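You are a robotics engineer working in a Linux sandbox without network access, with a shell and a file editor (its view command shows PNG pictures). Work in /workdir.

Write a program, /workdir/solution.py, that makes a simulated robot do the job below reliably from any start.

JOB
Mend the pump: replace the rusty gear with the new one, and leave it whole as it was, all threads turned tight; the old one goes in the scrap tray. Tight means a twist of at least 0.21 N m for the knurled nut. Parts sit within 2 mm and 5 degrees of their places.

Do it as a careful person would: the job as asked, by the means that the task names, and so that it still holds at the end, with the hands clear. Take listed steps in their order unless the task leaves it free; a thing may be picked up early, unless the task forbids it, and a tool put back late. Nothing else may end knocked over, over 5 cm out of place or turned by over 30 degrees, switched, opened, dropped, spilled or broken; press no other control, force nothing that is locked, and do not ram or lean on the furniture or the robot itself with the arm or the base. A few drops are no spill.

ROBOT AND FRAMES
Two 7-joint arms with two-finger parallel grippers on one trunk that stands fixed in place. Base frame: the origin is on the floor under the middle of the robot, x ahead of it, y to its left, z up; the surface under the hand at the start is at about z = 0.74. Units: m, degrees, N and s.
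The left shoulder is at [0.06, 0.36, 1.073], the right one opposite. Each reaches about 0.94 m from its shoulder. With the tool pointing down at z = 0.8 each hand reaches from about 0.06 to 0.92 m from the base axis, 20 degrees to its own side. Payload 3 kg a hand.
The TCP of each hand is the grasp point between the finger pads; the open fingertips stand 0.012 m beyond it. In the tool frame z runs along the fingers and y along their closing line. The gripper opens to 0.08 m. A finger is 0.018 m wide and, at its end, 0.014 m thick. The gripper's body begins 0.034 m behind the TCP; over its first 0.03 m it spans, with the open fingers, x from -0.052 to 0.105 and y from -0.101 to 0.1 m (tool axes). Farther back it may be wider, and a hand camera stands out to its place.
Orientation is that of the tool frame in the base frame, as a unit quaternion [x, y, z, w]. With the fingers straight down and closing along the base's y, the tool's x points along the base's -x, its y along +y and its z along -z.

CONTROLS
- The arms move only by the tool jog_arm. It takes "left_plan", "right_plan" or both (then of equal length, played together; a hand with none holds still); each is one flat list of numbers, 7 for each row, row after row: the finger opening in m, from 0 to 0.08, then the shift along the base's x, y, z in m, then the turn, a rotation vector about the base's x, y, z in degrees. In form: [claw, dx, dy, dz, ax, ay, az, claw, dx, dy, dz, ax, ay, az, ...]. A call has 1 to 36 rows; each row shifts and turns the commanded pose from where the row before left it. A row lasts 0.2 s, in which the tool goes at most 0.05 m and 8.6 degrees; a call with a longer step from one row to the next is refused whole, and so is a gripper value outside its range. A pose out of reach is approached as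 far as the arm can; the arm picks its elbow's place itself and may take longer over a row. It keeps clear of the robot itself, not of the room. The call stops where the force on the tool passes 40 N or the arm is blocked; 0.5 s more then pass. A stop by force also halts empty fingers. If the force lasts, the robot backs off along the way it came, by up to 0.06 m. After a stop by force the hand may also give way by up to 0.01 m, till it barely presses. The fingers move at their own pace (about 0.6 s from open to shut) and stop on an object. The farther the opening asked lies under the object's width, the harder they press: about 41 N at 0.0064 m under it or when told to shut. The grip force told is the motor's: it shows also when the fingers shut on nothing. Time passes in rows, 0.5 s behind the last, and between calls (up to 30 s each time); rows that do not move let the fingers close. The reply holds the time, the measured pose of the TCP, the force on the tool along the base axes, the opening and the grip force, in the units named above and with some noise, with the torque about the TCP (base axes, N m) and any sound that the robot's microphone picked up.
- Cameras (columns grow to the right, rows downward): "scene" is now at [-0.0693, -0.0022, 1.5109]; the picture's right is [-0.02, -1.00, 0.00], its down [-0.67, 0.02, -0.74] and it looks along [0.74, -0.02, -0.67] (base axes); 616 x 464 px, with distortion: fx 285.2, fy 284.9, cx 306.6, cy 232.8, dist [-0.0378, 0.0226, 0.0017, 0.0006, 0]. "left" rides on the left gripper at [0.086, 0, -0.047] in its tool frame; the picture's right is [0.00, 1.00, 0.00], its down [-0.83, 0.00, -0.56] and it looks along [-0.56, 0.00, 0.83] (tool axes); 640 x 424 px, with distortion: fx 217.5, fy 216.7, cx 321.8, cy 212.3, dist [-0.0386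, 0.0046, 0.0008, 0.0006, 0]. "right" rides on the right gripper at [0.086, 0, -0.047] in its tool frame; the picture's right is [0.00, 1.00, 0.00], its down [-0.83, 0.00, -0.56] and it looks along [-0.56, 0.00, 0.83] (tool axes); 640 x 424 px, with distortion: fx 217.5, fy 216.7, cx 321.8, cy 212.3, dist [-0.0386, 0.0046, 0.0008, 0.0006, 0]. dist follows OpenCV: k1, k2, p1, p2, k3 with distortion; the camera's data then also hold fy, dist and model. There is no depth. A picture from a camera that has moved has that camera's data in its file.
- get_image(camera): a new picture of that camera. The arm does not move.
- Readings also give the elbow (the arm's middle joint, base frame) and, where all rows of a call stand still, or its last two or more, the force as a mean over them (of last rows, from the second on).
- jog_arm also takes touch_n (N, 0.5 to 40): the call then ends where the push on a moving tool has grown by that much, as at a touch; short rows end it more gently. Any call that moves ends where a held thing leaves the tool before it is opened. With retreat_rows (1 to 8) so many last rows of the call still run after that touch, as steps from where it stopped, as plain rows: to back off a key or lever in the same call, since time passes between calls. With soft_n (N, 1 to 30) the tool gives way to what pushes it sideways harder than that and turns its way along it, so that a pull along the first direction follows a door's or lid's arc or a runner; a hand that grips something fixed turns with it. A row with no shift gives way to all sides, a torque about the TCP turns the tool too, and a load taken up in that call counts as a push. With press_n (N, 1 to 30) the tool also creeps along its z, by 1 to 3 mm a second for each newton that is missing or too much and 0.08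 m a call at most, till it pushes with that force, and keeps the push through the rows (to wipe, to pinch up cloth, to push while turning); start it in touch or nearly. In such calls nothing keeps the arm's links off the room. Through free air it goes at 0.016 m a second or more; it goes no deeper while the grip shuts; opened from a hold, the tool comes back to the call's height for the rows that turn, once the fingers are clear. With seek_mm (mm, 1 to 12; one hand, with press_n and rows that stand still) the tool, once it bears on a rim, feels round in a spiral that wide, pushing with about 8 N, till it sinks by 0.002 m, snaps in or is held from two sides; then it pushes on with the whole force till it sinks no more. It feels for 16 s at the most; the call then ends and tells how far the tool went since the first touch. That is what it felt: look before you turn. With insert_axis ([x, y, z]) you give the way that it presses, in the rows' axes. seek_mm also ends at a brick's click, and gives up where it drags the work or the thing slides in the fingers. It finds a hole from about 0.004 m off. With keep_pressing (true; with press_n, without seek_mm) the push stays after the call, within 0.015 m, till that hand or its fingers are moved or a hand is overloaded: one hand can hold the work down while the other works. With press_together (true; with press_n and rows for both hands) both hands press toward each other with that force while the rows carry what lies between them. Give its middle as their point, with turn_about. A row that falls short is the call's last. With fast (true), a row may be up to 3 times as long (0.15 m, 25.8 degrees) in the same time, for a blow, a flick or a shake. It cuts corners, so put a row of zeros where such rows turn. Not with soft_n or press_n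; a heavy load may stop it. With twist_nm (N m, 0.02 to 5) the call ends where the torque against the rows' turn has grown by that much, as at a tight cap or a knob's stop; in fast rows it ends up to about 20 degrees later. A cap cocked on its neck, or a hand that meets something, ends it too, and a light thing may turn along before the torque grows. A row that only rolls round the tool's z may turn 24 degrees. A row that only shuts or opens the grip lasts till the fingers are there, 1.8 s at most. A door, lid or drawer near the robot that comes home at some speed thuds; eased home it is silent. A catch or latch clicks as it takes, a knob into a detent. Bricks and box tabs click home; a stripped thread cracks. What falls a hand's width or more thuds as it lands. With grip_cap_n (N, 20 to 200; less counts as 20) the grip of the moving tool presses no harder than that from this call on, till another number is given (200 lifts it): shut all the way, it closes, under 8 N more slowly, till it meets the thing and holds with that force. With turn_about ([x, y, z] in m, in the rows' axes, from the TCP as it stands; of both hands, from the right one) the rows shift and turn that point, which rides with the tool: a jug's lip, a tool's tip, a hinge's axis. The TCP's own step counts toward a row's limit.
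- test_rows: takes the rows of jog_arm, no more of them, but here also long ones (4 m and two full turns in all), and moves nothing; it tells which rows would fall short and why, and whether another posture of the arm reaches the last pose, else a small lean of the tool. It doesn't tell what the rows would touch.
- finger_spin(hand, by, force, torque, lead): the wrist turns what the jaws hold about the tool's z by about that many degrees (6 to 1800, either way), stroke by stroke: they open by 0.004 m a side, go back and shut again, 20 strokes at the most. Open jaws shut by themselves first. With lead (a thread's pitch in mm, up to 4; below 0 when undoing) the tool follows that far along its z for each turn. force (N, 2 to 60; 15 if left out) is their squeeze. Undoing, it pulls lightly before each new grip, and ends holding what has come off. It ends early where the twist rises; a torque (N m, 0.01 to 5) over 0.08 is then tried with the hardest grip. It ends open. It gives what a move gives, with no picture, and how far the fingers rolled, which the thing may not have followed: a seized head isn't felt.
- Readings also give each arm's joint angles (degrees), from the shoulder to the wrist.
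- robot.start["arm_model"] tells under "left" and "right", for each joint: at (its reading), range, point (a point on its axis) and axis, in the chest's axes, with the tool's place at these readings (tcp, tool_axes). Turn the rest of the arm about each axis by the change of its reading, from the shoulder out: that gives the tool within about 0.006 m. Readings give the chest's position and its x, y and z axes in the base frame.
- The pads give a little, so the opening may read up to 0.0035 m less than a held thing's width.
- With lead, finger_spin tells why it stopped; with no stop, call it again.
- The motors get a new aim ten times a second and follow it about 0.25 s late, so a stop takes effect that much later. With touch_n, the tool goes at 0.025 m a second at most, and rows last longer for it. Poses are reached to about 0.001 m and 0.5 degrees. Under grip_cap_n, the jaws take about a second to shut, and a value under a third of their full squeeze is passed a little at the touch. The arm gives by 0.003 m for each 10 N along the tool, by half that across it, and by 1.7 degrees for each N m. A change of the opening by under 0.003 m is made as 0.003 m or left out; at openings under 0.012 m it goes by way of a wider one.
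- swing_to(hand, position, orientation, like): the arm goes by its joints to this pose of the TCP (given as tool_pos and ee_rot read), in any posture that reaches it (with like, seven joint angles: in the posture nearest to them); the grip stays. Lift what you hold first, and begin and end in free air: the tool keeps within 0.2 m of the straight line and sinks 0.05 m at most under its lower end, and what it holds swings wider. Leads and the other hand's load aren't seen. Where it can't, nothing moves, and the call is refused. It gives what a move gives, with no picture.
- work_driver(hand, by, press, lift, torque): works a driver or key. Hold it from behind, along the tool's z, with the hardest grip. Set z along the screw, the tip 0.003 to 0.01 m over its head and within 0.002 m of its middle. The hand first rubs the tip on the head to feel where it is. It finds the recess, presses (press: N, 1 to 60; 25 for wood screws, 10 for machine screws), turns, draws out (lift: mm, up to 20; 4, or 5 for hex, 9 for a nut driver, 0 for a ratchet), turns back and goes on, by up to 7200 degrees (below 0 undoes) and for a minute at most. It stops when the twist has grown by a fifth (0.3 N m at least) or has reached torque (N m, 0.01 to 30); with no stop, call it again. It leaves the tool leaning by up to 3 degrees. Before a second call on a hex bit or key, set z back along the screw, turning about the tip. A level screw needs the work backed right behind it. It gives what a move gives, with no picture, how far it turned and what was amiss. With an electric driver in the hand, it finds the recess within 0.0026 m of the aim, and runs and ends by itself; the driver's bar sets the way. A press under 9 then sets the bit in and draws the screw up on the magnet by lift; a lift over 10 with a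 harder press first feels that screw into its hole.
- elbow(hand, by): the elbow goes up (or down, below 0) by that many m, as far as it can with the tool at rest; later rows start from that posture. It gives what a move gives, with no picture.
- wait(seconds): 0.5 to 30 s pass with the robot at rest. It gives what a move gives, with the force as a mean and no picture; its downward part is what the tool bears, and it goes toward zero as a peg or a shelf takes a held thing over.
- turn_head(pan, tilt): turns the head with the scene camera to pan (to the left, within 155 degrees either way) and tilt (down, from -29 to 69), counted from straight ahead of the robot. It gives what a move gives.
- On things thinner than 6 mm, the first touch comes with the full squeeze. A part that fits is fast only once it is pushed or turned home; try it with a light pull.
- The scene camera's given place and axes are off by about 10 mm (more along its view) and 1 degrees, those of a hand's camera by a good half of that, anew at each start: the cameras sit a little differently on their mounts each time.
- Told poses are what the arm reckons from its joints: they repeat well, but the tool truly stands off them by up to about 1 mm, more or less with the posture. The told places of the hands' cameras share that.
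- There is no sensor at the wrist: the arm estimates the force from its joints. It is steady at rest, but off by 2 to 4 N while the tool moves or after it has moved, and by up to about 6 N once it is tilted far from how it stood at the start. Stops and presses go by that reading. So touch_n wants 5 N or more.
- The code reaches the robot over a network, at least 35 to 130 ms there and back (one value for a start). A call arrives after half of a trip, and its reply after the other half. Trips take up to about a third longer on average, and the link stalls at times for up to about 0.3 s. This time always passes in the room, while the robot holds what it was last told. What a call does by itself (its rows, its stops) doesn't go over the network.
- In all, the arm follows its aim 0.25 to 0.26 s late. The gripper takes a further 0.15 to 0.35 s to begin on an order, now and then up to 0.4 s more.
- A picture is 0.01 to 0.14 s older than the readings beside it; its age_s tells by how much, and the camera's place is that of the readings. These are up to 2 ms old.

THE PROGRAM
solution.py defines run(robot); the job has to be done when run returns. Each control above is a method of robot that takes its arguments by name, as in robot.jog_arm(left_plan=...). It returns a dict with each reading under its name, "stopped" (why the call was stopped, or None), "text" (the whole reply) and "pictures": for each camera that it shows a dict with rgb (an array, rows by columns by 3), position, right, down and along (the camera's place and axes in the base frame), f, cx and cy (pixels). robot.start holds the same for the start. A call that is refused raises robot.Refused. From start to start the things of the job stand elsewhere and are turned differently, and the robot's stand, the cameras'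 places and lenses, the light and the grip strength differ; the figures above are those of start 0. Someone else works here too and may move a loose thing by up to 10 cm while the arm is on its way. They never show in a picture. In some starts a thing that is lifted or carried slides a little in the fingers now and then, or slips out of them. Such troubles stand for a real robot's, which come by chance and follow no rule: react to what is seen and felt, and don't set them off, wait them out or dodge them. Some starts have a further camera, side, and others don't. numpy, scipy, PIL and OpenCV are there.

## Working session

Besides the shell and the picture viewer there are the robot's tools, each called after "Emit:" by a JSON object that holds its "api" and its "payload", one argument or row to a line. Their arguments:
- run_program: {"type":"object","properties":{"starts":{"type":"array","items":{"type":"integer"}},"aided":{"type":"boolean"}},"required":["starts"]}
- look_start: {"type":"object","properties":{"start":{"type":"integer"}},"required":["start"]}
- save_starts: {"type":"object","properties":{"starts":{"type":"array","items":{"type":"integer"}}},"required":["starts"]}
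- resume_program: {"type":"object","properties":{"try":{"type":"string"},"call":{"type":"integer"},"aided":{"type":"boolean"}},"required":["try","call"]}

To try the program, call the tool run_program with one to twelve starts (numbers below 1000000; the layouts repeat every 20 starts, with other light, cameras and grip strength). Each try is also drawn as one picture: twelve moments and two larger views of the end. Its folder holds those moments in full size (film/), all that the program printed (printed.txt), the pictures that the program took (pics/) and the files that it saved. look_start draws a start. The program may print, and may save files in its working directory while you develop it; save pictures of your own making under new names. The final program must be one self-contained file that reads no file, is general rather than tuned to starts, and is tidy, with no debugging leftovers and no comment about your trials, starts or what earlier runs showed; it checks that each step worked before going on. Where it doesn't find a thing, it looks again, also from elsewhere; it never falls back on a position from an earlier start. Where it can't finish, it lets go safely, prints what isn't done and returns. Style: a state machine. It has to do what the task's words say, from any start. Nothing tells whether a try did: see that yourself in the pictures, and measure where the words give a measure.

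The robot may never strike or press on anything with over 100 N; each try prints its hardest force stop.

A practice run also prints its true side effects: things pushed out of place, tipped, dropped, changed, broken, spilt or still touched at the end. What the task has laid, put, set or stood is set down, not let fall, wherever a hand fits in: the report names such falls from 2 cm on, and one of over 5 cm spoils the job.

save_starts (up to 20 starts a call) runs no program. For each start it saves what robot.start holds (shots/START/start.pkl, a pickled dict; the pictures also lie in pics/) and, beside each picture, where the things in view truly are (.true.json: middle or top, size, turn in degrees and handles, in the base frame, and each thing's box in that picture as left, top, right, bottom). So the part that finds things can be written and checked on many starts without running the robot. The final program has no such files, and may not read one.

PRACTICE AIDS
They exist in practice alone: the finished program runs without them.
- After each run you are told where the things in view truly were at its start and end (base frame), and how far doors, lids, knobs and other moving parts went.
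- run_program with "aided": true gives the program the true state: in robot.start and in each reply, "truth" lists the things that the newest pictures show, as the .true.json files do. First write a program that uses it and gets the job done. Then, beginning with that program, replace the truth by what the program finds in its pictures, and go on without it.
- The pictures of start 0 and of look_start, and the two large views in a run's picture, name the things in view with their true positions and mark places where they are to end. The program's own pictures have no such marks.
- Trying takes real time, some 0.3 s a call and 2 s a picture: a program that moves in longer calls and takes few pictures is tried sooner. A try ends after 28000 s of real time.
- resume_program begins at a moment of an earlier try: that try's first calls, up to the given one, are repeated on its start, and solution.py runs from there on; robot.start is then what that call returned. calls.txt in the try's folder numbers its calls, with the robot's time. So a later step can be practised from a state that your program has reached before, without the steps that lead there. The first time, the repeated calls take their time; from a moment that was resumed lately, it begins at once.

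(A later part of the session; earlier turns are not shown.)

```bash
cd /workdir && cat src/b_models.py src/c_fit.py
```

```text
# ----------------------------------------------------------------------------
# The things of the job. Each has its origin at its foot and z up;
# the pump's x runs along it, toward the drive gear.
# ----------------------------------------------------------------------------

TEETH = 13
TOOTH = 360 / TEETH
STUD_X, GEAR_X = 58.0, 19.5
GEAR_Z, PLATE_Z, COVER_Z, NUT_Z = 19.0, 54.0, 62.0, 76.0
PITCH, THREAD = 1.25 * MM, 8 * MM
FLANGE = oblong(140, 58, 16)


def polar(corners):
    r, a = np.array(corners).T
    return np.c_[r * np.cos(np.radians(a)), r * np.sin(np.radians(a))]


def with_shaft(shape, top):
    shape.prism(circle(7, corners=20), 34.3, top - 1.2, "sides")
    return shape.curve(circle(7), top - 1.2, 1).curve(circle(5.8), top, -1)


def gear_shape(top):
    """A gear with a tooth on its x axis, a short stub below and a shaft up to `top`."""
    flank = [(15.8, 5.0), (18.0, 7.7), (20.3, 5.7), (22.45, 1.4)]
    tooth = [(r, -a) for r, a in flank] + flank[::-1]
    outline = polar([(r, a + k * TOOTH) for k in range(TEETH) for r, a in tooth])
    shape = Shape(1.3).prism(circle(15.8, corners=TEETH), 14.7, 34.3)
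    shape.curve(outline, 14.7).curve(outline, 34.3)
    shape.prism(circle(7, corners=20), 1, 14.7, "bottom sides")
    for k in range(TEETH):
        solid = polar([(15, -6), (18.3, -7.5), (22.45, 0), (18.3, 7.5), (15, 6)])
        shape.prism(solid, 14.7, 34.3, "sides", turn(z=k * TOOTH))
    return with_shaft(shape, top)


def casing_shape():
    shape = Shape(2.5).prism(oblong(200.6, 104.5, 6.5), 0, 8.5, "top bottom sides")
    shape.prism(FLANGE, 8.5, 52.4, "bottom sides").curve(FLANGE, 52.4, 1).curve(FLANGE, 53.9, -1)
    for x in (-1, 1):
        shape.prism(circle(3.9, x * STUD_X, corners=12), 54, 85.4, "sides")
        shape.curve(circle(3, x * STUD_X), 85.4)
        shape.curve(circle(23.1, x * GEAR_X, corners=60), 53.6, where=lambda p: p[:, 0] * x > 1)
        port = shift(z=31.4 * MM) @ turn(x=90 * x)
        shape.prism(circle(10.4, corners=16), 29, 41.9, "top", port)
        for y in (-1, 1):
            shape.prism(circle(6.4, x * 86, y * 39, corners=12), 8.5, 12.3, "top")
    return shape


def plate_shape():
    shape = Shape(2.5).prism(FLANGE, 0.5, 7.7, "top bottom sides")
    for x in (-1, 1):
        shape.curve(circle(5.4, x * STUD_X), 7.8).curve(circle(8.1, x * GEAR_X), 7.8)
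    return shape


def cover_shape():
    shape = Shape(2.5).prism(FLANGE, 0.9, 13, "top bottom sides").curve(circle(7.3, GEAR_X), 20)
    for x in (-1, 1):
        shape.prism(circle(13.8, x * GEAR_X), 13.3, 19.8, "top bottom sides")
        shape.curve(circle(4.2, x * STUD_X), 13.7).curve(circle(4.2, x * STUD_X), 0.2)
        shape.curve(circle(7.3, x * GEAR_X), 0.2)
    return shape


def nut_shape():
    shape = Shape(1.3).prism(circle(8), 0.3, 19, "bottom sides")
    shape.prism(circle(13.9), 19, 31.2, "bottom sides").curve(circle(4.3), 31.8)
    return shape.curve(circle(13.75), 31.3, 1).curve(circle(13.3), 32, -1).curve(circle(4.3), 0.2)


def tray_shape():
    rim = oblong(149.5, 119.5, 9)
    shape = Shape(3.0).prism(rim, 0, 4, "bottom").curve(rim, 29)
    for x, y, length, width in ((73, 0, 4, 110), (-73, 0, 4, 110), (0, 58, 140, 4), (0, -58, 140, 4)):
        shape.prism(oblong(length, width, x=x, y=y), 4, 30)
    return shape


CASING, PLATE, COVER, NUT, TRAY = casing_shape(), plate_shape(), cover_shape(), nut_shape(), tray_shape()
GEAR, DRIVE_GEAR, SHAFT = gear_shape(55), gear_shape(79), with_shaft(Shape(1.3), 79)
PUMP = (Shape(2.5).join(CASING, 0, 0).join(SHAFT, GEAR_X, GEAR_Z).join(PLATE, 0, PLATE_Z)
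        .join(COVER, 0, COVER_Z).join(NUT, -STUD_X, NUT_Z).join(NUT, STUD_X, NUT_Z))
BASE, BODY = Shape(2.5).prism(oblong(200, 104), 0, 8.5), Shape(2.5).prism(FLANGE, 8.5, 54)
BLOCK = Shape(3.0).prism(oblong(82, 64), 0, 24, "top bottom sides").curve(circle(8), 24)

# The hand, in the tool frame; a finger is given from its pad's face outward.
FINGERTIP = 12 * MM
FINGER = Shape(6.0).prism(oblong(18, 14, y=7), -6, 12).prism(
    np.array([(7, -5), (7, -36), (27, -36), (27, -24), (14, -5)], float), -10.5, 10.5,
    frame=turn(y=90) @ turn(z=90))
PALM = (Shape(12.0).prism(oblong(60, 202), -105, -34).prism(oblong(144, 50, x=18), -100, -38)
        .prism(oblong(20, 50, x=98), -100, -48)
        .prism(circle(85, corners=8), -145, -105).prism(circle(55, corners=8), -260, -145))
PALM_FRONT = Shape(12.0).prism(oblong(44, 202), -105, -33)
WRIST = Shape(15.0).prism(circle(65, corners=8), -65, 65)


def pad_edges(side):
    """The outline of a finger's dark pad, by which the camera is set right."""
    shape = Shape(0.8)
    for a, b in (((8.87, 1.5, 9.84), (8.87, 8, 9.84)), ((8.87, 9.34, 8.5), (8.87, 9.43, -5)),
                 ((6, 8.37, -5.44), (-8, 8.37, -5.44)), ((-8.54, 2, -5.44), (-8.54, 8, -5.44))):
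        shape.line(np.multiply(a, (1, side, 1)), np.multiply(b, (1, side, 1)))
    return shape


PAD_EDGES = {side: pad_edges(side) for side in (1, -1)}


def fingers(tool, gap):
    return [(FINGER, tool @ turn(z=a) @ shift(y=gap / 2)) for a in (0, 180)]
# ----------------------------------------------------------------------------
# Pictures, and fitting shapes to their edges
# ----------------------------------------------------------------------------

def camera_pose(picture):
    T = shift(*picture["position"])
    axes = np.c_[picture["right"], picture["down"], picture["along"]]
    T[:3, :3] = Rotation.from_matrix(axes).as_matrix()
    return T


class Mount:
    """A hand's camera: its pose in the tool frame, the table's hue in it, and how clear it is."""

    def __init__(self, told):
        self.told, self.pose = told, told
        self.grey, self.clarity = np.zeros(2), 1.0


class View:
    """A picture of a hand camera, with the hand's pose and opening."""

    def __init__(self, picture, mount, position, gap):
        self.mount, self.gap = mount, gap
        self.tool = placed(camera_pose(picture) @ inverse(mount.told), position)
        self.focal = np.array([picture["f"], picture.get("fy", picture["f"])])
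        self.centre = np.array([picture["cx"], picture["cy"]])
        self.dist = np.array(picture.get("dist", np.zeros(5)), float)
        self.rgb = np.asarray(picture["rgb"], np.float32)
        self.size = np.array(self.rgb.shape[1::-1])
        smooth = cv2.GaussianBlur(self.rgb, (0, 0), 0.7) / np.median(self.rgb)
        gx, gy = (cv2.Scharr(smooth, cv2.CV_32F, *d, scale=1 / 32) for d in ((1, 0), (0, 1)))
        self.tensor = np.dstack([(gx * gx - gy * gy).mean(2), (2 * gx * gy).mean(2)])
        self.clear_edge = 0.015 + 2.0 * math.sqrt(np.median(norm(self.tensor, axis=2)))

    @property
    def camera(self):
        return self.tool @ self.mount.pose

    @property
    def hand(self):
        return [(PALM_FRONT, self.tool), *fingers(self.tool, self.gap)]

    @cached_property
    def crests(self):
        """For edges of eight directions: how much more a pixel is on one than its neighbours."""
        maps = []
        for a in np.arange(8) * np.pi / 4:
            square = np.maximum(self.tensor @ np.float32([math.cos(a), math.sin(a)]), 0)
            edge = square / (square + self.clear_edge ** 2)
            maps.append(cv2.GaussianBlur(edge, (0, 0), 0.6) - cv2.GaussianBlur(edge, (0, 0), 3.5))
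        return np.pad(np.array(maps), ((0, 0), (1, 1), (1, 1)))

    @cached_property
    def raw_hue(self):
        """Redness and blueness, as logarithms."""
        r, g, b = np.log(cv2.GaussianBlur(self.rgb, (0, 0), 1.3) + 4).transpose(2, 0, 1)
        return np.dstack([r - g, b - g])

    def hue_within(self, hue, tolerance):
        return norm(self.raw_hue - self.mount.grey - hue, axis=2) < tolerance

    @cached_property
    def bare(self):
        """The pixels that show the bare table: wide, even stretches of its hue."""
        light = np.log(cv2.GaussianBlur(self.rgb.mean(2), (0, 0), 1.3) + 4)
        even = np.hypot(*np.gradient(light)) < 0.022
        even = ndimage.binary_opening(even & self.hue_within((0, 0), 0.04), iterations=2)
        labels = ndimage.label(even)[0]
        return even & (np.bincount(labels.ravel()) > 2500)[labels]

    def project(self, points):
        """The pixels of points that are given in the camera's frame."""
        p = np.clip(points[..., :2] / np.maximum(points[..., 2:], 1e-3), -2.5, 2.5)
        k1, k2, p1, p2, k3 = self.dist
        x, y = p[..., 0], p[..., 1]
        r2 = x * x + y * y
        scale = 1 + r2 * (k1 + r2 * (k2 + r2 * k3))
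        return np.stack([x * scale + 2 * p1 * x * y + p2 * (r2 + 2 * x * x),
                         y * scale + 2 * p2 * x * y + p1 * (r2 + 2 * y * y)],
                        -1) * self.focal + self.centre

    def pixels(self, points):
        return self.project(carry(inverse(self.camera), points))

    def on_level(self, pixel, z):
        """Where the ray through a pixel meets the level z."""
        K = np.diag([*self.focal, 1.0])
        K[:2, 2] = self.centre
        ray = self.camera[:3, :3] @ [*cv2.undistortPoints(np.array(pixel, float), K, self.dist).flat, 1]
        return self.camera[:3, 3] + ray * (z - self.camera[2, 3]) / min(ray[2], -1e-3)

    def inside(self, pixels, border=4):
        return ((pixels > border) & (pixels < self.size - 1 - border)).all(-1)

    def sees(self, points, blockers=()):
        """Which of the points lie in the picture, not behind a blocker."""
        seen = self.inside(self.pixels(points))
        for shape, T in blockers:
            back = inverse(T)
            seen[seen] = ~shape.hides(carry(back, points[seen]), carry(back, self.camera[:3, 3]))
        return seen

    def silhouette(self, shape, pose):
        """A mask of the pixels within a shape's convex outline."""
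        outline = cv2.convexHull((self.pixels(carry(pose, shape.corners)) * 8).astype(np.int32))
        return cv2.fillConvexPoly(np.zeros(self.size[::-1], np.uint8), outline, 1, shift=3)

    def contrast(self, pixels, normals):
        """The picture's slope at pixels[i, j] across an edge with the normal normals[i]."""
        a, b = cv2.remap(self.tensor, pixels.astype(np.float32), None, cv2.INTER_CUBIC).T
        nx, ny = normals.T
        across = (a * (nx * nx - ny * ny) + b * 2 * nx * ny).T
        return np.sqrt(np.maximum(across, 0)) / self.clear_edge


class Trace:
    """The edge points of a shape that should show in a view, as they lie in the picture."""

    def __init__(self, view, shape, pose, blockers=()):
        to_camera = inverse(view.camera) @ pose
        shown = shape.edges_from(inverse(to_camera)[:3, 3])
        shown = shown[view.sees(carry(pose, shape.points[shown]), blockers)]
        self.view, self.points = view, shape.points[shown]
        self.pixels = view.project(carry(to_camera, self.points))
        steps = view.project(carry(to_camera, self.points + 0.1 * shape.tangents[shown]))
        steps = (steps - self.pixels) * 10
        length = norm(steps, axis=1) + 1e-9
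        self.normals = np.c_[steps[:, 1], -steps[:, 0]] / length[:, None]
        self.weights = np.minimum(length, 3.0)

    def profile(self, offsets):
        if not len(self.points):
            return np.zeros((0, len(offsets)))
        return self.view.contrast(
            self.pixels[:, None] + offsets[:, None] * self.normals[:, None], self.normals)

    def snap(self, reach):
        """The nearest clear edge to each point within reach (pixels), and how sure it is."""
        offsets = np.arange(-reach - 1, reach + 1.01, 0.5)
        slope = self.profile(offsets)
        left, middle, right = slope[:, :-2], slope[:, 1:-1], slope[:, 2:]
        merit = ((middle >= left) & (middle > right)) * middle / (middle + 1.5)
        merit = merit * np.exp(-0.5 * (offsets[1:-1] / reach) ** 2)
        best = np.arange(len(slope)), merit.argmax(1)
        a, b, c = left[best], middle[best], right[best]
        offset = offsets[1:-1][best[1]] + 0.25 * (a - c) / np.minimum(a - 2 * b + c, -1e-6)
        sureness = (merit[best] > 0) * b * b / (b * b + 1)
        return self.pixels + np.clip(offset, -9, 9)[:, None] * self.normals, sureness

    def slid(self, shifts):
        """How well the edges fall on the picture's after each of the shifts (pixels)."""
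        every = 1 + len(self.points) // 250
        x, y = (self.pixels[::every, None] + shifts + 1.5).astype(np.int32).transpose(2, 0, 1)
        nx, ny = self.normals[::every].T
        direction = np.round(np.arctan2(ny, nx) * 8 / np.pi).astype(int)[:, None] % 8
        width, height = self.view.size
        found = self.view.crests[direction, y.clip(0, height + 1), x.clip(0, width + 1)]
        return every * self.weights[::every] @ found


def fit(scene, x, spread, reaches=(5, 3, 2, 1.5)):
    """Refines x so that the edges of scene(x) fall on the pictures' edges.

    scene(x) lists (view, shape, pose, blockers); spread is how far each of x may be off.
    """
    x, spread = np.array(x, float), np.array(spread, float)
    start = x.copy()
    for reach in reaches:
        traces = [Trace(*item) for item in scene(x)]
        snaps = [trace.snap(reach) for trace in traces]
        weights = np.concatenate([t.weights * s[1] for t, s in zip(traces, snaps)]) / 3

        def misses(at):
            return np.concatenate([
                ((view.project(carry(inverse(view.camera) @ pose, trace.points)) - snap[0])
                 * trace.normals).sum(1)
                for (view, _, pose, _), trace, snap in zip(scene(at), traces, snaps)])

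        miss = misses(x)
        slopes = np.array([(misses(x + 1e-3 * step) - miss) * 1e3 for step in np.diag(spread)]).T
        step = np.zeros(len(x))
        for _ in range(5):
            w = weights / (1 + ((miss + slopes @ step) / (0.35 * reach)) ** 2) ** 2
            step = -np.linalg.solve(slopes.T * w @ slopes + np.eye(len(x)),
                                    slopes.T * w @ miss + (x - start) / spread)
        x = x + step * spread
    scene(x)
    return x


def refined(views, shape, pose, spread, blockers=(), pivot=None):
    """The pose fitted to the views; spread is along and about the pivot's axes."""
    if pivot is None:
        pivot = shift(*carry(pose, shape.middle))
    local = inverse(pivot) @ pose

    def moved(x):
        return pivot @ nudged(np.eye(4), x) @ local

    return moved(fit(lambda x: [(view, shape, moved(x), [*view.hand, *blockers]) for view in views],
                     np.zeros(6), spread, (4, 3, 2, 1.5)))


def agreement(views, shape, pose, blockers=()):
    """How well the views bear a shape's edges out: about 0 by chance, 1 at best."""
    traces = [Trace(view, shape, pose, [*view.hand, *blockers]) for view in views]
    length = sum(trace.weights.sum() * trace.view.mount.clarity for trace in traces)
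    return sum(trace.slid(np.zeros((1, 2)))[0] for trace in traces) / (0.45 * length + 10)


def search(views, shape, poses, reach, axes=np.eye(3)[:2], blockers=()):
    """Slides each pose along two axes, by up to reach. Returns the poses, the likeliest first."""
    blockers = [[*view.hand, *blockers] for view in views]
    middle = carry(poses[0], shape.middle)
    slopes = [(view.pixels(middle + 1e-3 * axes) - view.pixels(middle)) * 1e3 for view in views]
    step = 1.3 / max(norm(slope, axis=1).max() for slope in slopes)
    grid = np.mgrid[-reach:reach:step, -reach:reach:step].reshape(2, -1).T
    grid = grid[norm(grid, axis=1) < reach]
    found = []
    for pose in poses:
        scores = sum(Trace(view, shape, pose, hiding).slid(grid @ slope)
                     for view, slope, hiding in zip(views, slopes, blockers))
        found.append((scores.max(), shift(*grid[scores.argmax()] @ axes) @ pose))
    return sorted(found, key=first, reverse=True)


def best_fits(views, shape, poses, reach, spread, blockers=(), count=6):
    """The likeliest poses near the given ones, each unlike the others, fitted to the views."""
    leaders = []
    for _, pose in search(views, shape, poses, reach, blockers=blockers):
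        if len(leaders) < count and all(twist_between(pose, other) > 28 for other in leaders):
            leaders.append(pose)
    return [refined(views, shape, pose, spread, blockers) for pose in leaders]


def covering(views, evidence, shape, pose, freedom):
    """Moves a shape to where its silhouettes cover most of the evidence.

    `freedom` lists the ways in which it may move: 0 to 2 along the axes, 3 to 5 about them.
    """
    ways = np.diag([MM, MM, MM, 1, 1, 1])[list(freedom)]

    def loss(x):
        return -sum(cv2.sumElems(cv2.copyTo(weights, view.silhouette(shape, nudged(pose, x @ ways))))[0]
                    for view, weights in zip(views, evidence))

    x = np.zeros(len(ways))
    for size in (20, 8):
        simplex = x + size * np.eye(len(x) + 1, len(x), -1)
        x = minimize(loss, x, method="Nelder-Mead",
                     options=dict(initial_simplex=simplex, xatol=0.4, fatol=20, maxfev=400)).x
    return nudged(pose, x @ ways)


def pads_in(view):
    """The scene of a view's own finger pads."""
    return [(view, shape, view.tool @ shift(y=side * view.gap / 2), ())
            for side, shape in PAD_EDGES.items()]


def mount_by_pads(view):
    """Moves the view's camera mount to where the open fingers show."""
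    mount, pixels = view.mount, np.mgrid[-45:46, -45:46].reshape(2, -1).T
    found = []
    for farther in np.arange(0.84, 1.17, 0.02):
        mount.pose = placed(mount.told, farther * mount.told[:3, 3])
        scores = sum(Trace(*item).slid(pixels) for item in pads_in(view))
        depth = inverse(mount.pose)[2, 3]
        found.append((scores.max(), mount.pose @ shift(*-pixels[scores.argmax()] / view.focal * depth)))
    start = max(found, key=first)[1]

    def scene(x):
        mount.pose = nudged(start, x)
        return pads_in(view)

    fit(scene, np.zeros(6), [0.005] * 3 + [0.4] * 3, (4, 3, 2, 1.5))
```

```bash
cd /workdir && cat src/d_table.py src/e_things.py
```

```text
# ----------------------------------------------------------------------------
# The table top
# ----------------------------------------------------------------------------

CELL = 0.004


def cells_round(middle, reach):
    """A level grid of points."""
    x, y = np.mgrid[-reach:reach:CELL, -reach:reach:CELL]
    return np.dstack([x, y, 0 * x]) + middle


def sampled(view, image, cells, blockers):
    """An image's values at the cells, and whether each is in view with no blocker on its ray."""
    beyond = (1.5 * cells - 0.5 * view.camera[:3, 3]).reshape(-1, 3)
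    seen = view.sees(beyond, [*view.hand, *blockers]).reshape(cells.shape[:2])
    seen = ndimage.binary_erosion(seen, iterations=2)
    pixels = view.pixels(cells).astype(np.float32)
    return seen * cv2.remap(image.astype(np.float32), pixels, None, cv2.INTER_LINEAR), seen


def spots(views, masks, middle, reach, size, blockers):
    """Places on the level of `middle` where the masks show a patch of about this size."""
    cells = cells_round(middle, reach)
    marks, seen = np.sum([sampled(view, mask, cells, blockers)
                          for view, mask in zip(views, masks)], axis=0)
    likeness = (marks / np.maximum(seen, 1)) ** 2
    patch = (ndimage.gaussian_filter(likeness, 0.25 * size / CELL)
             - ndimage.gaussian_filter(likeness, 0.8 * size / CELL))
    peaks = (patch == ndimage.maximum_filter(patch, round(size / CELL))) & (patch > 0.17)
    return list(cells[peaks][np.argsort(-patch[peaks])])


class TableMap:
    """Where the table is bare, and where something that isn't known may stand."""

    def __init__(self, middle):
        self.cells = cells_round(middle, 0.7)
        self.z = middle[2]
        self.bare, self.behind_known = np.zeros((2, *self.cells.shape[:2]), bool)
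        self.room, self.bank = np.zeros(self.bare.shape), np.zeros((0, 3))

    def add(self, view, known):
        in_view = sampled(view, view.bare, self.cells, ())[1]
        bare, seen = sampled(view, view.bare, self.cells, known)
        sharp = norm(self.cells - view.camera[:3, 3], axis=2) < 0.7
        self.bare |= (bare > 0.5) & sharp
        self.behind_known |= in_view & ~seen
        free = ~ndimage.binary_opening(~self.bare, np.ones((5, 5)))
        self.room = ndimage.distance_transform_edt(free) * CELL
        # What is not known, beyond the table's near edge, counts as a steep bank.
        unknown = ~free & ~self.behind_known & np.maximum.accumulate(free, axis=0)
        unknown = ndimage.binary_opening(unknown, np.ones((5, 5)))
        height = np.minimum(2 * ndimage.distance_transform_edt(unknown) * CELL, 0.27)
        self.bank = (self.cells + height[..., None] * UP)[::3, ::3][unknown[::3, ::3]]

    def room_at(self, points):
        """How far the bare table reaches round each of the points."""
        index = np.round((points[..., :2] - self.cells[0, 0, :2]) / CELL).astype(int)
        return self.room[tuple(np.moveaxis(index.clip(0, len(self.room) - 1), -1, 0))]
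# ----------------------------------------------------------------------------
# Things: how they look, how they may lie, and how they can be gripped
# ----------------------------------------------------------------------------

# Hues are redness and blueness against the table's, with a tolerance.
STEEL, TEAL, BRASS = ((0, 0), 0.1), ((-0.6, -0.06), 0.36), ((0.3, -0.8), 0.4)
RUST, RED, WOOD = ((0.42, -0.2), 0.28), ((1.1, -0.1), 0.5), ((0.25, -0.47), 0.17)

# How far a fit may move a thing along and about the axes.
ON_A_LEVEL, ANY_WAY = (0.004, 0.004, 1e-5, 0.01, 0.01, 4), (0.004, 0.004, 0.003, 3, 3, 6)
SNUGLY, LOOSELY = (MM, 0.5 * MM, MM, 0.1, 0.05, 2), (0.003, MM, 0.003, 0.1, 4, 2)     # in the fingers


class Thing:
    """A loose thing.

    `rests` are the tilts that it can lie at, `steps` those from which it settles to a lower rest.
    `period` is its symmetry, and `lead_in` the height over its seat from which the pump guides it.
    """

    rests, steps = (0,), ()
    berth = None    # where it is best parked

    def __init__(self, name, shape, size, look, period, seat=None):
        self.name, self.shape, self.size, self.look, self.period = name, shape, size * MM, look, period
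        self.pose = self.seat = seat

    @property
    def middle(self):
        return carry(self.pose, self.shape.middle)

    @property
    def on_pump(self):
        """Whether it is in or over its seat."""
        return self.pose is not None and norm((self.pose - self.seat)[:2, 3]) < 8 * MM

    @property
    def seated(self):
        return self.on_pump and self.matches(self.pose, self.seat)

    @property
    def entry(self):
        """The pose to which it goes down by itself."""
        return self.seat

    def matches(self, pose, wanted):
        miss = (pose - wanted)[:3, 3]
        return norm(miss[:2]) < 2 * MM and abs(miss[2]) < 1.3 * MM and self.askew(pose, wanted) < 3

    def askew(self, pose, wanted):
        return twist_between(pose, wanted)

    def alike(self, pose):
        """The poses that are as good as this one."""
        return [pose]

    def spun(self, pose):
        """The poses that it may have been turned to by a touch."""
        return [pose @ turn(z=a) for a in (0, -3, 3)]

    def may_enter(self, grip):
        """Whether it can be put in its seat from this pose in the tool frame."""
        return True

    def mask(self, view):
        return view.hue_within(*self.look) & ~view.bare

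    def likeness(self, views, pose, blockers):
        """How well the views show it at this pose, by its edges and its hue."""
        skin, hits = carry(pose, self.shape.skin), []
        for view in views:
            x, y = view.pixels(skin[view.sees(skin, [*view.hand, *blockers])]).astype(int).T
            hits.extend(view.hue_within(*self.look)[y, x])
        return agreement(views, self.shape, pose, blockers) * min(1, 2.5 * sum(hits) / (len(hits) + 1))

    def fits(self, views, poses, reach, blockers):
        """The likeliest poses near the given ones."""
        return best_fits(views, self.shape, poses, reach, ANY_WAY, blockers)

    def checked(self, view, blockers):
        """Its pose, moved a little on its level to where a view shows it."""
        return best_fits([view], self.shape, [self.pose], 0.006, ON_A_LEVEL, blockers)[0]

    def lying(self, point, yaw, tilt=0.0, spin=0.0):
        """Its pose at rest on a level, with its middle above a point of that level."""
        T = turn(z=yaw) @ turn(y=tilt) @ turn(z=spin)
        lowest = carry(T, self.shape.skin)[:, 2].min() if tilt else 0
        return placed(T, point - [*carry(T, self.shape.middle)[:2], lowest])

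    def rest_poses(self, point):
        poses = []
        for tilt in self.rests:
            yaws = np.arange(0, 360, 12.0) if tilt % 180 else np.arange(0, self.period, 5.0)
            poses += [self.lying(point, yaw, tilt, self.period / 2) for yaw in yaws]
        return poses

    def tumbled(self, views, points, pump):
        """Sets of poses at any tilt near points of the levels that it may have fallen on."""
        return []

    def set_poses(self, tilt, grip):
        """The poses in which a hand with this grip may set it down, with its middle over the origin."""
        spin = 90 - bearing(grip[1, :3])
        return [self.lying(np.zeros(3), yaw, tilt, spin + flip)
                for flip in ((0, 180) if tilt else (0,)) for yaw in np.arange(0, 360, 30.0)]


class Box(Thing):
    """The tray or the block. Its edges are soft, so it is known by the patch of its hue."""

    def evidence(self, view, blockers):
        """For each pixel: 1 if it has the hue, 0 if it may be hidden, else -1."""
        hidden = np.any([view.silhouette(shape, T) for shape, T in [*view.hand, *blockers]], axis=0)
        return np.where(self.mask(view), 1, hidden - 1).astype(np.float32)

    def likeness(self, views, pose, blockers):
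        hits = misses = 0
        for view in views:
            evidence, inside = self.evidence(view, blockers), view.silhouette(self.shape, pose)
            border = cv2.dilate(inside, np.ones((25, 25))) > inside
            hits += (evidence[inside > 0] > 0).sum()
            misses += (evidence[inside > 0] < 0).sum() + (evidence[border] > 0).sum()
        return (hits / (hits + misses + 50)) ** 3

    def fits(self, views, poses, reach, blockers):
        evidence = [self.evidence(view, blockers) for view in views]
        return [covering(views, evidence, self.shape, pose, (0, 1, 5)) for pose in poses[::9]]

    def checked(self, view, blockers):
        return self.pose


class Grasp:
    """A way to take a thing: the tool in the thing's frame, and the width that it closes on."""

    def __init__(self, tool, width, slack, drawback):
        self.tool, self.drawback = tool, drawback
        self.width, self.opening = width * MM, (width + slack) * MM


class Flange(Thing):
    """The cover or the wear plate, taken across its width."""

    lead_in = 16 * MM

    def __init__(self, name, shape, look, period, seat, grip_height, rests):
        super().__init__(name, shape, 80, look, period, seat)
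        self.grip_height, self.rests = grip_height, rests

    def grasps(self):
        return [Grasp(stance((x * MM, 0, (self.grip_height + higher) * MM), yaw), 58, slack,
                      abs(x) + 30 * higher)
                for x in (0, -20, 20, -40, 40) for yaw in (0, 180) for higher, slack in ((0, 20), (2, 10))]

    def tumbled(self, views, points, pump):
        evidence = []
        for view in views:
            mask, body = self.mask(view), view.silhouette(BODY, pump) > 0
            on_body = np.where(mask, 0.15 if self.look is TEAL else 1, -0.4)
            evidence.append(np.where(body, on_body, 2 * mask - 1).astype(np.float32))
        ways = [turn(z=yaw) @ turn(x=tilt) for yaw in range(0, self.period, 180) for tilt in self.rests]
        for point in points:
            for yaw in range(0, 180, 45):
                pose = covering(views, evidence, self.shape, self.lying(point, yaw), range(6))
                middle = shift(*self.shape.middle)
                yield [pose @ middle @ way @ turn(z=a) @ inverse(middle) for way in ways for a in (0, -2, 2)], 0.008


class Round(Thing):
    """A gear or a nut, taken across its axis with the closing line level."""

    def holds(self, slant):
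        """Height, width and slack of its grips, for a tool at this angle to its axis."""
        raise NotImplementedError

    def askew(self, pose, wanted):
        return angle_between(pose[:3, 2], wanted[:3, 2])

    def tumbled(self, views, points, pump):
        tilts = [(yaw, tilt) for tilt in range(6, 180, 12)
                 for yaw in np.arange(0, 360, 12 / math.sin(math.radians(tilt)))]
        for point in points:
            yield [self.lying(point, yaw, tilt, spin) for yaw, tilt in tilts for spin in self.spins], 0.025

    def grasps(self):
        axis = self.pose[:3, 2]
        yaws = np.arange(0, 360, 15.0) if norm(axis[:2]) < 0.15 else bearing(axis) + np.array([0, 180])
        found = []
        for yaw in yaws:
            for lean in np.arange(-55, 56, 5.0) if axis[2] < 0.99 else np.arange(-50, 51, 10.0):
                tool = inverse(self.pose) @ stance((0, 0, 0), yaw) @ turn(y=lean)
                slant = angle_between(tool[:3, 2], -UP)
                back = shift(z=-3.5 * MM * (slant > 30))
                found += [Grasp(placed(tool, height * MM * UP) @ back, width, slack, abs(lean) + slant)
                          for height, width, slack in self.holds(slant)]
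        return found


class Gear(Round):
    rests, spins, lead_in = (0, 43, 90, 127, 180), (0, TOOTH / 2), 16 * MM

    def __init__(self, name, look, seat):
        super().__init__(name, GEAR, 45, look, TOOTH, seat)

    def holds(self, slant):
        a = math.radians(slant)
        by_shaft = [(36.8 + (12 - 3.5 * (slant > 30)) * math.cos(a) + 9 * math.sin(a), 14, 16)] * (slant <= 90)
        return by_shaft + ([(24.5, 44, 16)] if tilt_of(self.pose) > 20 else [])

    def likeness(self, views, pose, blockers):
        """A gear on its side shows only some of its edges: its faces are in the shade."""
        return super().likeness(views, pose, blockers) * (1.45 if 25 < tilt_of(pose) < 155 else 1)

    def alike(self, pose):
        return [pose @ turn(z=k * TOOTH) for k in range(TEETH)]

    def spun(self, pose):
        return [pose @ turn(z=a * TOOTH / 7) for a in range(-3, 4)]


class Nut(Round):
    rests, spins, lead_in = (0, 73, 90, 180), (0,), 0
    steps = (112,)

    def __init__(self, name, seat):
        super().__init__(name, NUT, 28, STEEL, 5.0, seat)
        self.tight, self.jammed = True, False

    @property
    def entry(self):
        return self.seat @ shift(z=THREAD)

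    def upright_on_stud(self):
        """Its pose, set right on the stud's axis."""
        height = np.clip((self.pose - self.seat)[2, 3], 0, THREAD + 3 * MM)
        return self.seat @ shift(z=height) @ turn(z=bearing(self.pose[:3, 0]) - bearing(self.seat[:3, 0]))

    def holds(self, slant):
        return [(23.5, 28, 11)] + ([(5.5, 16, 20)] if slant > 110 else [])

    def alike(self, pose):
        return [pose @ turn(z=a) for a in np.arange(0, 360, 15.0)]

    def spun(self, pose):
        return [pose]

    def may_enter(self, grip):
        return norm(grip[:2, 3]) < 0.012 and angle_between(grip[:3, 2], -UP) < 6
```

```bash
cd /workdir && cat src/f_hand.py src/g_bench.py
```

```text
# ----------------------------------------------------------------------------
# A hand
# ----------------------------------------------------------------------------

OPEN = 0.08
SWING = 7.2     # degrees a row
MOST_LEAN = 58


class Trouble(Exception):
    """A step did not go as it should."""


class OutOfReach(Trouble):
    """The arm did not get to where it was sent."""


def eased(length):
    """The shares of a way, row by row, that is `length` rows long at full pace."""
    count = 1
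    while True:
        pace = np.minimum(np.minimum(np.arange(count) + 1, count - np.arange(count)), 3) / 3
        if pace.sum() >= length:
            return np.cumsum(pace) / pace.sum()
        count += 1


class Hand:
    """An arm with its gripper and camera.

    `aim` is where the tool was last sent, `offset` how far it stands off the pose that it tells.
    """

    def __init__(self, robot, name):
        self.robot, self.name, self.readings = robot, name, robot.start
        model = robot.start["arm_model"][name]
        self.shoulder = robot.start["chest position"] + np.dot(model["point"][0], robot.start["chest axes"])
        rolls = -np.dot(model["axis"][6], model["tool_axes"][2]) * np.array(model["range"][6])
        self.mid_roll, self.roll_span = rolls.mean(), np.ptp(rolls) / 2 - 9
        self.mount = Mount(inverse(self.told) @ camera_pose(self.picture()))
        self.aim, self.offset, self.claw = self.told, np.zeros(3), OPEN
        self.load = self.grip = None

    def reading(self, key):
        return self.readings[f"{self.name}_{key}"]

    @property
    def gap(self):
        return self.reading("finger_gap")

    @property
    def told(self):
        T = shift(*self.reading("tool_pos"))
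        T[:3, :3] = Rotation.from_quat(self.reading("ee_rot")).as_matrix()
        return T

    @property
    def pose(self):
        return shift(*self.offset) @ self.told

    def correct(self, error, views):
        """Takes note that the tool truly stands, and stood in the views, so much farther on."""
        self.offset, self.aim = self.offset + error, shift(*error) @ self.aim
        for view in views:
            view.tool = shift(*error) @ view.tool

    def picture(self):
        return self.robot.get_image(camera=self.name)["pictures"][self.name]

    def look(self):
        return View(self.picture(), self.mount, self.pose[:3, 3], self.gap)

    # What the arm can do

    def mid_yaw(self, position):
        return bearing(position - self.shoulder) + self.mid_roll

    def yaws(self, position, step):
        """The yaws that the wrist can take at a position."""
        count = round(2 * self.roll_span / step) + 1
        return self.mid_yaw(position) + np.linspace(1 - self.roll_span, self.roll_span - 1, count)

    def yaw_of(self, tool):
        """The yaw of a tool pose, counted the way the wrist has to roll to it."""
        middle = self.mid_yaw(tool[:3, 3])
        return middle + wrapped(bearing(-(turn(*-lean_of(tool)) @ tool)[:3, 0]) - middle)

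    def wrist(self, tool):
        along = tool[:3, 2]
        back = tool[:3, 3] - 0.21 * along
        inward = self.shoulder - back
        inward -= along * (inward @ along)
        return back + 0.088 * inward / norm(inward)

    def reaches(self, tool):
        lean = norm(lean_of(tool))
        return (lean < MOST_LEAN and 0.27 < norm(self.wrist(tool) - self.shoulder) < 0.705
                and abs(self.yaw_of(tool) - self.mid_yaw(tool[:3, 3])) < self.roll_span - lean / 2)

    def parts(self, tool, gap):
        """The hand's solids at a pose, each with the room that it needs at its sides."""
        return [(PALM, tool, 6 * MM), *[(*finger, 3 * MM) for finger in fingers(tool, gap)],
                (WRIST, shift(*self.wrist(tool)), 0)]

    def fits(self, tool, gap, obstacles, margin=0.0):
        """Whether the hand can be at a pose with an opening."""
        return self.reaches(tool) and obstacles.leave_room(self.parts(tool, gap), margin)

    def way(self, start, end, step=0.04, swing=SWING):
        """The poses, row by row, of a straight move."""
        a, b = (np.r_[T[:3, 3], self.yaw_of(T), lean_of(T)] for T in (start, end))
        length = max(norm((b - a)[:3]) / step, norm((b - a)[3:]) / swing)
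        return [stance(c[:3], c[3], c[4:]) for c in a + np.outer(eased(length), b - a)]

    def path(self, poses, **pace):
        """The poses, row by row, from the aim through these, with a rest at each."""
        return [pose for start, end in zip([self.aim, *poses], poses)
                for pose in (*self.way(start, end, **pace), end)]

    def rows(self, path):
        return [[self.claw, *(b - a)[:3, 3], *rotation_vector(b @ inverse(a))]
                for a, b in zip([self.aim, *path], path)]

    def plan(self, rows):
        return {f"{self.name}_plan": [float(number) for row in rows for number in row]}

    def can_pass(self, *poses):
        rows = self.rows(self.path(poses, step=1.0, swing=100.0))
        return "fall short" not in self.robot.test_rows(**self.plan(rows))["text"]

    # Moves

    def jog(self, rows, **stops):
        """Plays rows. Returns whether they ran to their end, and not to one of the stops."""
        for k in range(0, len(rows), 36):
            self.readings = self.robot.jog_arm(**self.plan(rows[k:k + 36]), **stops)
            why = self.readings["stopped"]
            if why:
                self.aim = self.pose
                if "asked" in why or ("touch_n" in stops and "force" in why):
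                    return False
                raise Trouble(f"the {self.name} hand {why}")
        return True

    def follow(self, path, **stops):
        rows, self.aim = self.rows(path), path[-1]
        return self.jog(rows, **stops)

    def move(self, *poses, step=0.04, swing=SWING, **stops):
        """Leads the tool through the poses. Returns whether it got there without a stop."""
        return self.follow(self.path(poses, step=step, swing=swing), **stops)

    def go_along(self, path):
        """Follows a path through free air, and makes sure of being at its end."""
        end = path[-1]
        for _ in range(2):
            self.follow(path)
            if distance(self.pose, end) < 2.5 * MM and twist_between(self.pose, end) < 1.2:
                return
            self.aim = self.pose
            if distance(self.pose, end) > 0.015:
                break
            path = self.path([end], step=0.015)
        raise OutOfReach(f"the {self.name} hand does not get where it is sent")

    @property
    def is_wound_up(self):
        """Whether the upper arm has rolled so far that joints may come to their ends."""
        return abs(self.reading("joint angles")[2]) > 60

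    def unwind(self, tool):
        """Swings the arm to a pose in free air, in the posture that it had at first."""
        self.readings = self.robot.swing_to(
            hand=self.name, position=tool[:3, 3].tolist(),
            orientation=Rotation.from_matrix(tool[:3, :3]).as_quat().tolist(),
            like=[float(angle) for angle in self.robot.start[f"{self.name}_joint angles"]])
        self.aim = self.pose

    def go(self, *poses, **pace):
        self.go_along(self.path(poses, **pace))

    def settle(self):
        """Takes up the last bit by which the arm misses its aim."""
        for _ in range(4):
            miss = (self.pose - self.aim)[:3, 3]
            if norm(miss[:2]) < 0.4 * MM and abs(miss[2]) < 0.8 * MM:
                break
            self.jog([[self.claw, *-0.7 * miss, 0, 0, 0]])

    def set_fingers(self, *openings):
        """Takes the fingers through the openings; a jolt on the way is no reason to give up."""
        self.claw, rows = openings[-1], [[opening] + [0] * 6 for opening in openings]
        try:
            self.jog(rows)
        except Trouble:
            self.jog(rows)

    def let_go(self, opening):
        """Takes the push off what is held, and opens."""
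        self.load = None
        if distance(self.pose, self.aim) > 0.7 * MM:
            self.move(self.pose)
        self.set_fingers(opening)
# ----------------------------------------------------------------------------
# What is known of the bench, and what can be done there
# ----------------------------------------------------------------------------

TABLE_Z = 0.74              # about; the pump's foot tells it exactly
USUAL, SURE, DOUBTFUL, LIKELY, HINT = 0.56, 0.5, 0.38, 0.3, 0.2     # degrees of likeness
MARGIN = 0.015              # the room that a travelling hand keeps


def pump_near(views, poses, reach):
    """The whole pump's likeliest pose near one of these."""
    found = best_fits(views, PUMP, poses, reach, [0.01, 0.01, 0.002, 0.01, 0.01, 4], count=3)
    return max(found, key=lambda pose: agreement(views, PUMP, pose))


def spot_pump(view):
    """The whole pump's pose from one view, or None."""
    middle = view.on_level(view.centre, TABLE_Z + 0.05)
    for point in spots([view], [view.hue_within(*TEAL)], middle, 0.6, 0.09, ())[:4]:
        poses = [shift(*at_height(point, TABLE_Z)) @ turn(z=yaw) for yaw in range(0, 360, 5)]
        pump = pump_near([view], poses, 0.04)
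        if agreement([view], PUMP, pump) > LIKELY:
            return pump
    return None


def calibrate(views, pump):
    """Fits a camera's mount and the pump's pose to views from several sides. Returns that pose."""
    mount, start = views[0].mount, views[0].mount.pose
    spread = np.array([0.003] * 3 + [0.7] * 3 + [0.005] * 3 + [2])

    def moved(x):
        mount.pose = nudged(start, x)
        return nudged(pump, np.r_[x[6:9], 0, 0, x[9]])

    def corners(poses):
        return np.ravel([view.pixels(carry(pose, PUMP.corners[::8])) for view, pose in zip(views, poses)])

    def scene(x):
        pose = moved(x)
        return [(view, PUMP, pose, view.hand) for view in views] + pads_in(views[0])

    shown = corners([pump_near([view], [pump @ turn(z=a) for a in range(-4, 5, 2)], 0.025) for view in views])
    rough = least_squares(lambda u: np.r_[(corners([moved(u * spread)] * len(views)) - shown) / 6, u],
                          np.zeros(10), loss="soft_l1").x * spread
    found = moved(fit(scene, rough, spread, (5, 4, 3, 2, 1.5)))
    return max(found, found @ turn(z=180), key=lambda pose: agreement(
        views, SHAFT, pose @ shift(GEAR_X * MM, 0, GEAR_Z * MM), [(PUMP, pose)]))


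def set_grey(view, pump):
    """Takes the table's hue in a camera from a ring round the pump."""
    ring = np.c_[np.r_[circle(0.13, corners=60), circle(0.15, corners=60)], np.zeros(120)]
    ring = carry(pump, ring)
    x, y = view.pixels(ring[view.sees(ring, [*view.hand, (PUMP, pump)])]).astype(int).T
    view.mount.grey = np.median(view.raw_hue[y, x], axis=0)


def nearest_views(views, point):
    """The three nearest views that have a point in sight."""
    views = [view for view in views if view.sees(point[None], view.hand)[0]]
    return sorted(views, key=lambda view: norm(view.camera[:3, 3] - point))[:3]


class Obstacles:
    """Points on everything that a hand has to keep off."""

    def __init__(self, solids, table):
        self.solid_points = np.concatenate([carry(T, shape.skin) for shape, T in solids])
        self.points, self.level = np.r_[self.solid_points, table.bank], table.z

    @cached_property
    def plan_view(self):
        return cKDTree(self.solid_points[:, :2])

    def room_at(self, points):
        """How far each of the points is from the solids, seen from above."""
        return self.plan_view.query(points[:, :2])[0]

    def leave_room(self, parts, margin=0.0):
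        if any(carry(T, shape.skin)[:, 2].min() < self.level + margin for shape, T, _ in parts):
            return False
        for shape, T, widened in parts:
            near = self.points[norm(self.points - T[:3, 3], axis=1) < shape.radius + 2 * (margin + widened)]
            if len(near) and shape.distances(carry(inverse(T), near), widened).min() < margin:
                return False
        return True


class Bench:
    """The pump, its parts and the things round it. A new bench has the pump whole."""

    def __init__(self, pump):
        def seat(x, z):
            return pump @ shift(x * MM, 0, z * MM)

        self.pump, self.table = pump, TableMap(pump[:3, 3])
        self.drive = seat(GEAR_X, GEAR_Z) @ turn(z=180)
        self.rusty = Gear("rusty gear", RUST, seat(-GEAR_X, GEAR_Z) @ turn(z=180))
        self.new = Gear("new gear", STEEL, self.rusty.seat)
        self.new.pose = None
        self.plate = Flange("wear plate", PLATE, BRASS, 180, seat(0, PLATE_Z), 13.6, (0,))
        self.cover = Flange("cover", COVER, TEAL, 360, seat(0, COVER_Z), 15.5, (0, 180))
        self.nuts = [Nut("far nut", seat(-STUD_X, NUT_Z)), Nut("shaft-side nut", seat(STUD_X, NUT_Z))]
        self.tray, self.block = Box("tray", TRAY, 110, RED, 180), Box("block", BLOCK, 65, WOOD, 180)
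        self.parts = [self.rusty, self.new, self.plate, self.cover, *self.nuts]
        self.things = [*self.parts, self.tray, self.block]
        # Parked in a row in front of the pump, no part has to be carried over another.
        for part, y in zip((self.plate, self.cover, *self.nuts), (0.09, -0.09, -0.23, -0.3)):
            part.berth = pump[:3, 3] + (-0.145, y, 0)

    def solids(self, without=None):
        return [(CASING, self.pump), (SHAFT, self.drive)] + [
            (thing.shape, thing.pose) for thing in self.things
            if thing is not without and thing.pose is not None]

    def obstacles(self, without=None):
        return Obstacles(self.solids(without), self.table)

    def is_scrapped(self, pose):
        """Whether a gear at this pose is in the tray."""
        return self.tray.pose is not None and bool(
            (abs(carry(inverse(self.tray.pose) @ pose, GEAR.middle)) < (0.068, 0.053, 0.04)).all())

    def is_in_the_way(self, part):
        """Whether a part is on the pump, or leans against it."""
        skin = carry(inverse(self.pump) @ part.pose, part.shape.skin)
        return bool((BODY.distances(skin[skin[:, 2] > 0.045] * (1, 1, 0) + 0.03 * UP) < 0.025).any())

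    def is_done(self, part):
        if part is self.rusty:
            return self.is_scrapped(part.pose)
        return part.seated and (part not in self.nuts or part.tight)

    # Finding things

    def leads(self, thing, views):
        """Points on the table at which the views show something like the thing."""
        level = self.pump[:3, 3] + thing.shape.middle[2] * UP
        found = spots(views, [thing.mask(view) for view in views], level, 0.6, thing.size,
                      self.solids(thing))
        return [p for p in found if self.table.room_at(circle(thing.size, *p[:2])).max() > 0.01]

    def levels_at(self, point, without):
        """A point on each of the levels that a thing may lie on near this point, the nearest first."""
        tops = [(self.table.z, 0.0)]
        for shape, T in [(BODY, self.pump), (BASE, self.pump), *self.solids(without)[2:]]:
            skin = carry(T, shape.skin)
            top = skin[:, 2].min() + 4 * MM if shape is TRAY else np.quantile(skin[:, 2], 0.75)
            if shape not in (GEAR, NUT):
                tops.append((top, norm((skin - point)[:, :2], axis=1).min()))
        tops = sorted((gap > 5 * MM, -z) for z, gap in tops if gap < 0.025)
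        return [at_height(point, -z) for _, z in tops[:3]]

    def guesses(self, thing, views, point):
        """Sets of poses that a thing near this point may have, and how far they may be off."""
        if thing.pose is not None and norm((thing.middle - point)[:2]) < 0.02:
            yield thing.spun(thing.pose), 0.008
        if thing.seat is not None and norm((thing.seat[:3, 3] - point)[:2]) < 0.03:
            yield [pose @ shift(z=z * MM) for pose in thing.spun(thing.seat) for z in range(0, 36, 2)], 0.004
        points = self.levels_at(point, thing)
        for level in points:
            yield thing.rest_poses(level), 0.015 + thing.size / 3
        yield from thing.tumbled(views, points, self.pump)

    def is_possible(self, thing, pose):
        """Whether a thing can be at a pose: not sunk in the table, nor where its twin is."""
        return (carry(pose, thing.shape.skin)[:, 2].min() > self.table.z - 3 * MM
                and not any(shape is thing.shape and distance(T, pose) < 0.012
                            for shape, T in self.solids(thing)))

    def identify(self, thing, views, point):
        """The likeliest pose of a thing near a point in the views, with its likeness."""
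        blockers, best, found = self.solids(thing), 0, None
        for poses, reach in self.guesses(thing, views, point):
            to_beat = best * 1.15
            for pose in thing.fits(views, poses, reach, blockers):
                likeness = thing.likeness(views, pose, blockers)
                if likeness > max(best, to_beat) and self.is_possible(thing, pose):
                    best, found = likeness, pose
            if best > SURE:
                break
        return found, best

    def note(self, thing, pose):
        """Takes note of a thing's pose; if that is all but flat on the table, as exactly so."""
        if thing.pose is not None and thing.period == 180 and twist_between(pose, thing.pose) > 90:
            pose = pose @ turn(z=180)
        if tilt_of(pose) < 2.5 and abs(pose[2, 3] - self.table.z) < 2 * MM:
            pose = thing.lying(at_height(carry(pose, thing.shape.middle), self.table.z), bearing(pose[:3, 0]))
        thing.pose = pose

    def confirm(self, thing, view):
        """Checks in one view that a thing is still where it was found, and refines its place."""
        blockers = self.solids(thing)
        pose = thing.checked(view, blockers)
        there = thing.likeness([view], pose, blockers) > LIKELY
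        if there:
            thing.pose = pose
        return there

    def in_fingers(self, thing, view, grip):
        """The pose of a held thing in a view, and its likeness. It may have slid or swung."""
        blockers, axes = self.solids(thing), view.tool[:3, (0, 2)].T

        def fitted(grips, reach, spread):
            found = search([view], thing.shape, [view.tool @ grip for grip in grips], reach, axes, blockers)
            poses = [refined([view], thing.shape, pose, spread, blockers, view.tool) for _, pose in found[:4]]
            return max(((thing.likeness([view], pose, blockers), pose) for pose in poses), key=first)

        as_taken = fitted([grip], 0.002, SNUGLY)[0]
        slides = [shift(x * MM, 0, z * MM) for x in range(-10, 11, 5) for z in range(-3, 19, 3)]
        likeness, pose = fitted([slide @ spun for slide in slides for spun in thing.spun(grip)], 0.004, LOOSELY)
        if max(as_taken, likeness) < SURE:
            swung = [slide @ turn(y=a) @ grip for slide in slides for a in (-30, -22, -15, -8, 8, 15, 22, 30)]
            likeness, pose = max((likeness, pose), fitted(swung, 0.004, LOOSELY), key=first)
        return (pose, likeness) if likeness > as_taken + 0.08 else (view.tool @ grip, as_taken)

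    def error_in(self, view):
        """How far the tool truly stood off its pose in a view, by where the casing shows."""
        if norm((view.tool - self.pump)[:2, 3]) < 0.11 and distance(view.camera, self.pump) < 0.26:
            blockers = self.solids()[1:]
            shown = refined([view], CASING, self.pump, [MM] * 3 + [0.01] * 3, blockers)
            length = Trace(view, CASING, shown, [*view.hand, *blockers]).weights.sum()
            if length > 450 and agreement([view], CASING, shown, blockers) > DOUBTFUL:
                return (self.pump - shown)[:3, 3]
        return np.zeros(3)

    def read_teeth(self, view, blockers):
        """Turns the new gear's seat so that its teeth go between the drive gear's."""
        blockers = [(CASING, self.pump), *blockers]
        drive = best_fits([view], DRIVE_GEAR, self.new.spun(self.drive), 0.0015,
                          [0.001, 0.001, 1e-5, 0.01, 0.01, 5], blockers)[0]
        if agreement([view], DRIVE_GEAR, drive, blockers) > LIKELY:
            turned = wrapped(bearing(drive[:3, 0]) - bearing(self.drive[:3, 0]), TOOTH)
            self.drive, self.new.seat = self.drive @ turn(z=turned), self.new.seat @ turn(z=-turned)

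    def viewpoint(self, hand, point, earlier, lowest, without):
        """A tool pose from which the camera sees a point well, from a side that is new."""
        inward = at_height(hand.shoulder - point, 0)
        options = []
        for back in (0, 0.04, 0.08, 0.13, 0.2):
            for height in lowest + np.array([0, 0.03, 0.07, 0.12, 0.2]):
                position = point + back * inward / norm(inward) + height * UP
                for yaw in hand.yaws(position, 25):
                    tool = stance(position, yaw)
                    camera = tool @ hand.mount.pose
                    ray = point - camera[:3, 3]
                    apart = min([40] + [angle_between(ray, point - v.camera[:3, 3]) for v in earlier])
                    aside = max(angle_between(ray, camera[:3, 2]) - 20, 0)
                    roll = abs(yaw - hand.yaw_of(hand.aim))
                    options.append((300 * norm(ray) + aside - apart + roll / 25, tool, camera[:3, 3]))
        obstacles = self.obstacles()
        solids = [(shape, T) for shape, T in self.solids(without)
                  if shape.distances(carry(inverse(T), point[None]))[0] > 0]
        for _, tool, eye in sorted(options, key=first):
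            if hand.fits(tool, OPEN, obstacles, MARGIN):
                if not any(shape.hides(carry(inverse(T), point[None]), carry(inverse(T), eye))[0]
                           for shape, T in solids):
                    return tool
        return None

    # Places and grasps

    def are_free(self, points, obstacles, radius=0.0):
        """Which of the points have bare table and no solid round them."""
        return ((self.table.room_at(points) > radius + 0.02)
                & (obstacles.room_at(points) > radius + 0.04))

    def parking(self, thing, hands, near=None):
        """Free points on the table within reach of the hands, near a point or the thing's berth."""
        points = self.table.cells[::3, ::3].reshape(-1, 3)
        for hand in hands:
            points = points[abs(norm((points - hand.shoulder)[:, :2], axis=1) - 0.54) < 0.19]
        points = points[self.are_free(points, self.obstacles(thing), thing.size / 2)]
        if thing is not self.new and self.new.pose is not None:
            points = points[norm(points - self.new.middle, axis=1) > thing.shape.radius + 0.09]
        best, chosen = next(point for point in (near, thing.berth, thing.middle) if point is not None), []
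        for point in points[np.argsort(norm(points - best, axis=1))]:
            if len(chosen) < 14 and all(norm(point - other) > 0.035 for other in chosen):
                chosen.append(point)
        return chosen

    def drag_for(self, thing, hands):
        """A hand, its tool pose on top of a thing, and the shift by which it can draw that clear."""
        obstacles, skin = self.obstacles(thing), carry(thing.pose, thing.shape.skin)
        top = skin[norm((skin - thing.middle)[:, :2], axis=1) < 0.015, 2].max()
        tip = at_height(thing.middle, top + FINGERTIP)
        least_room = min(obstacles.room_at(skin).min() - MM, 5 * MM)
        ways = [(point - thing.middle) * (1, 1, 0) for point in self.parking(thing, hands[:1], thing.middle)]
        for way in [way * min(1, 0.08 / norm(way)) for way in ways if norm(way) > 0.03]:
            steps = np.outer(np.linspace(0, 1, 6), way)
            if all(obstacles.room_at(skin + step).min() >= least_room for step in steps):
                for hand in hands:
                    for yaw in hand.yaws(tip, 15):
                        if all(hand.fits(stance(tip + step, yaw), 0.0, obstacles) for step in steps):
                            return hand, stance(tip, yaw), way
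        raise Trouble(f"no hand can take or draw the {thing.name} as it lies")

    def in_tray(self):
        return [carry(self.tray.pose, np.array([x, y, 4]) * MM)
                for x, y in ((0, 0), (30, 0), (-30, 0), (30, 18), (-30, 18), (30, -18), (-30, -18))]
```

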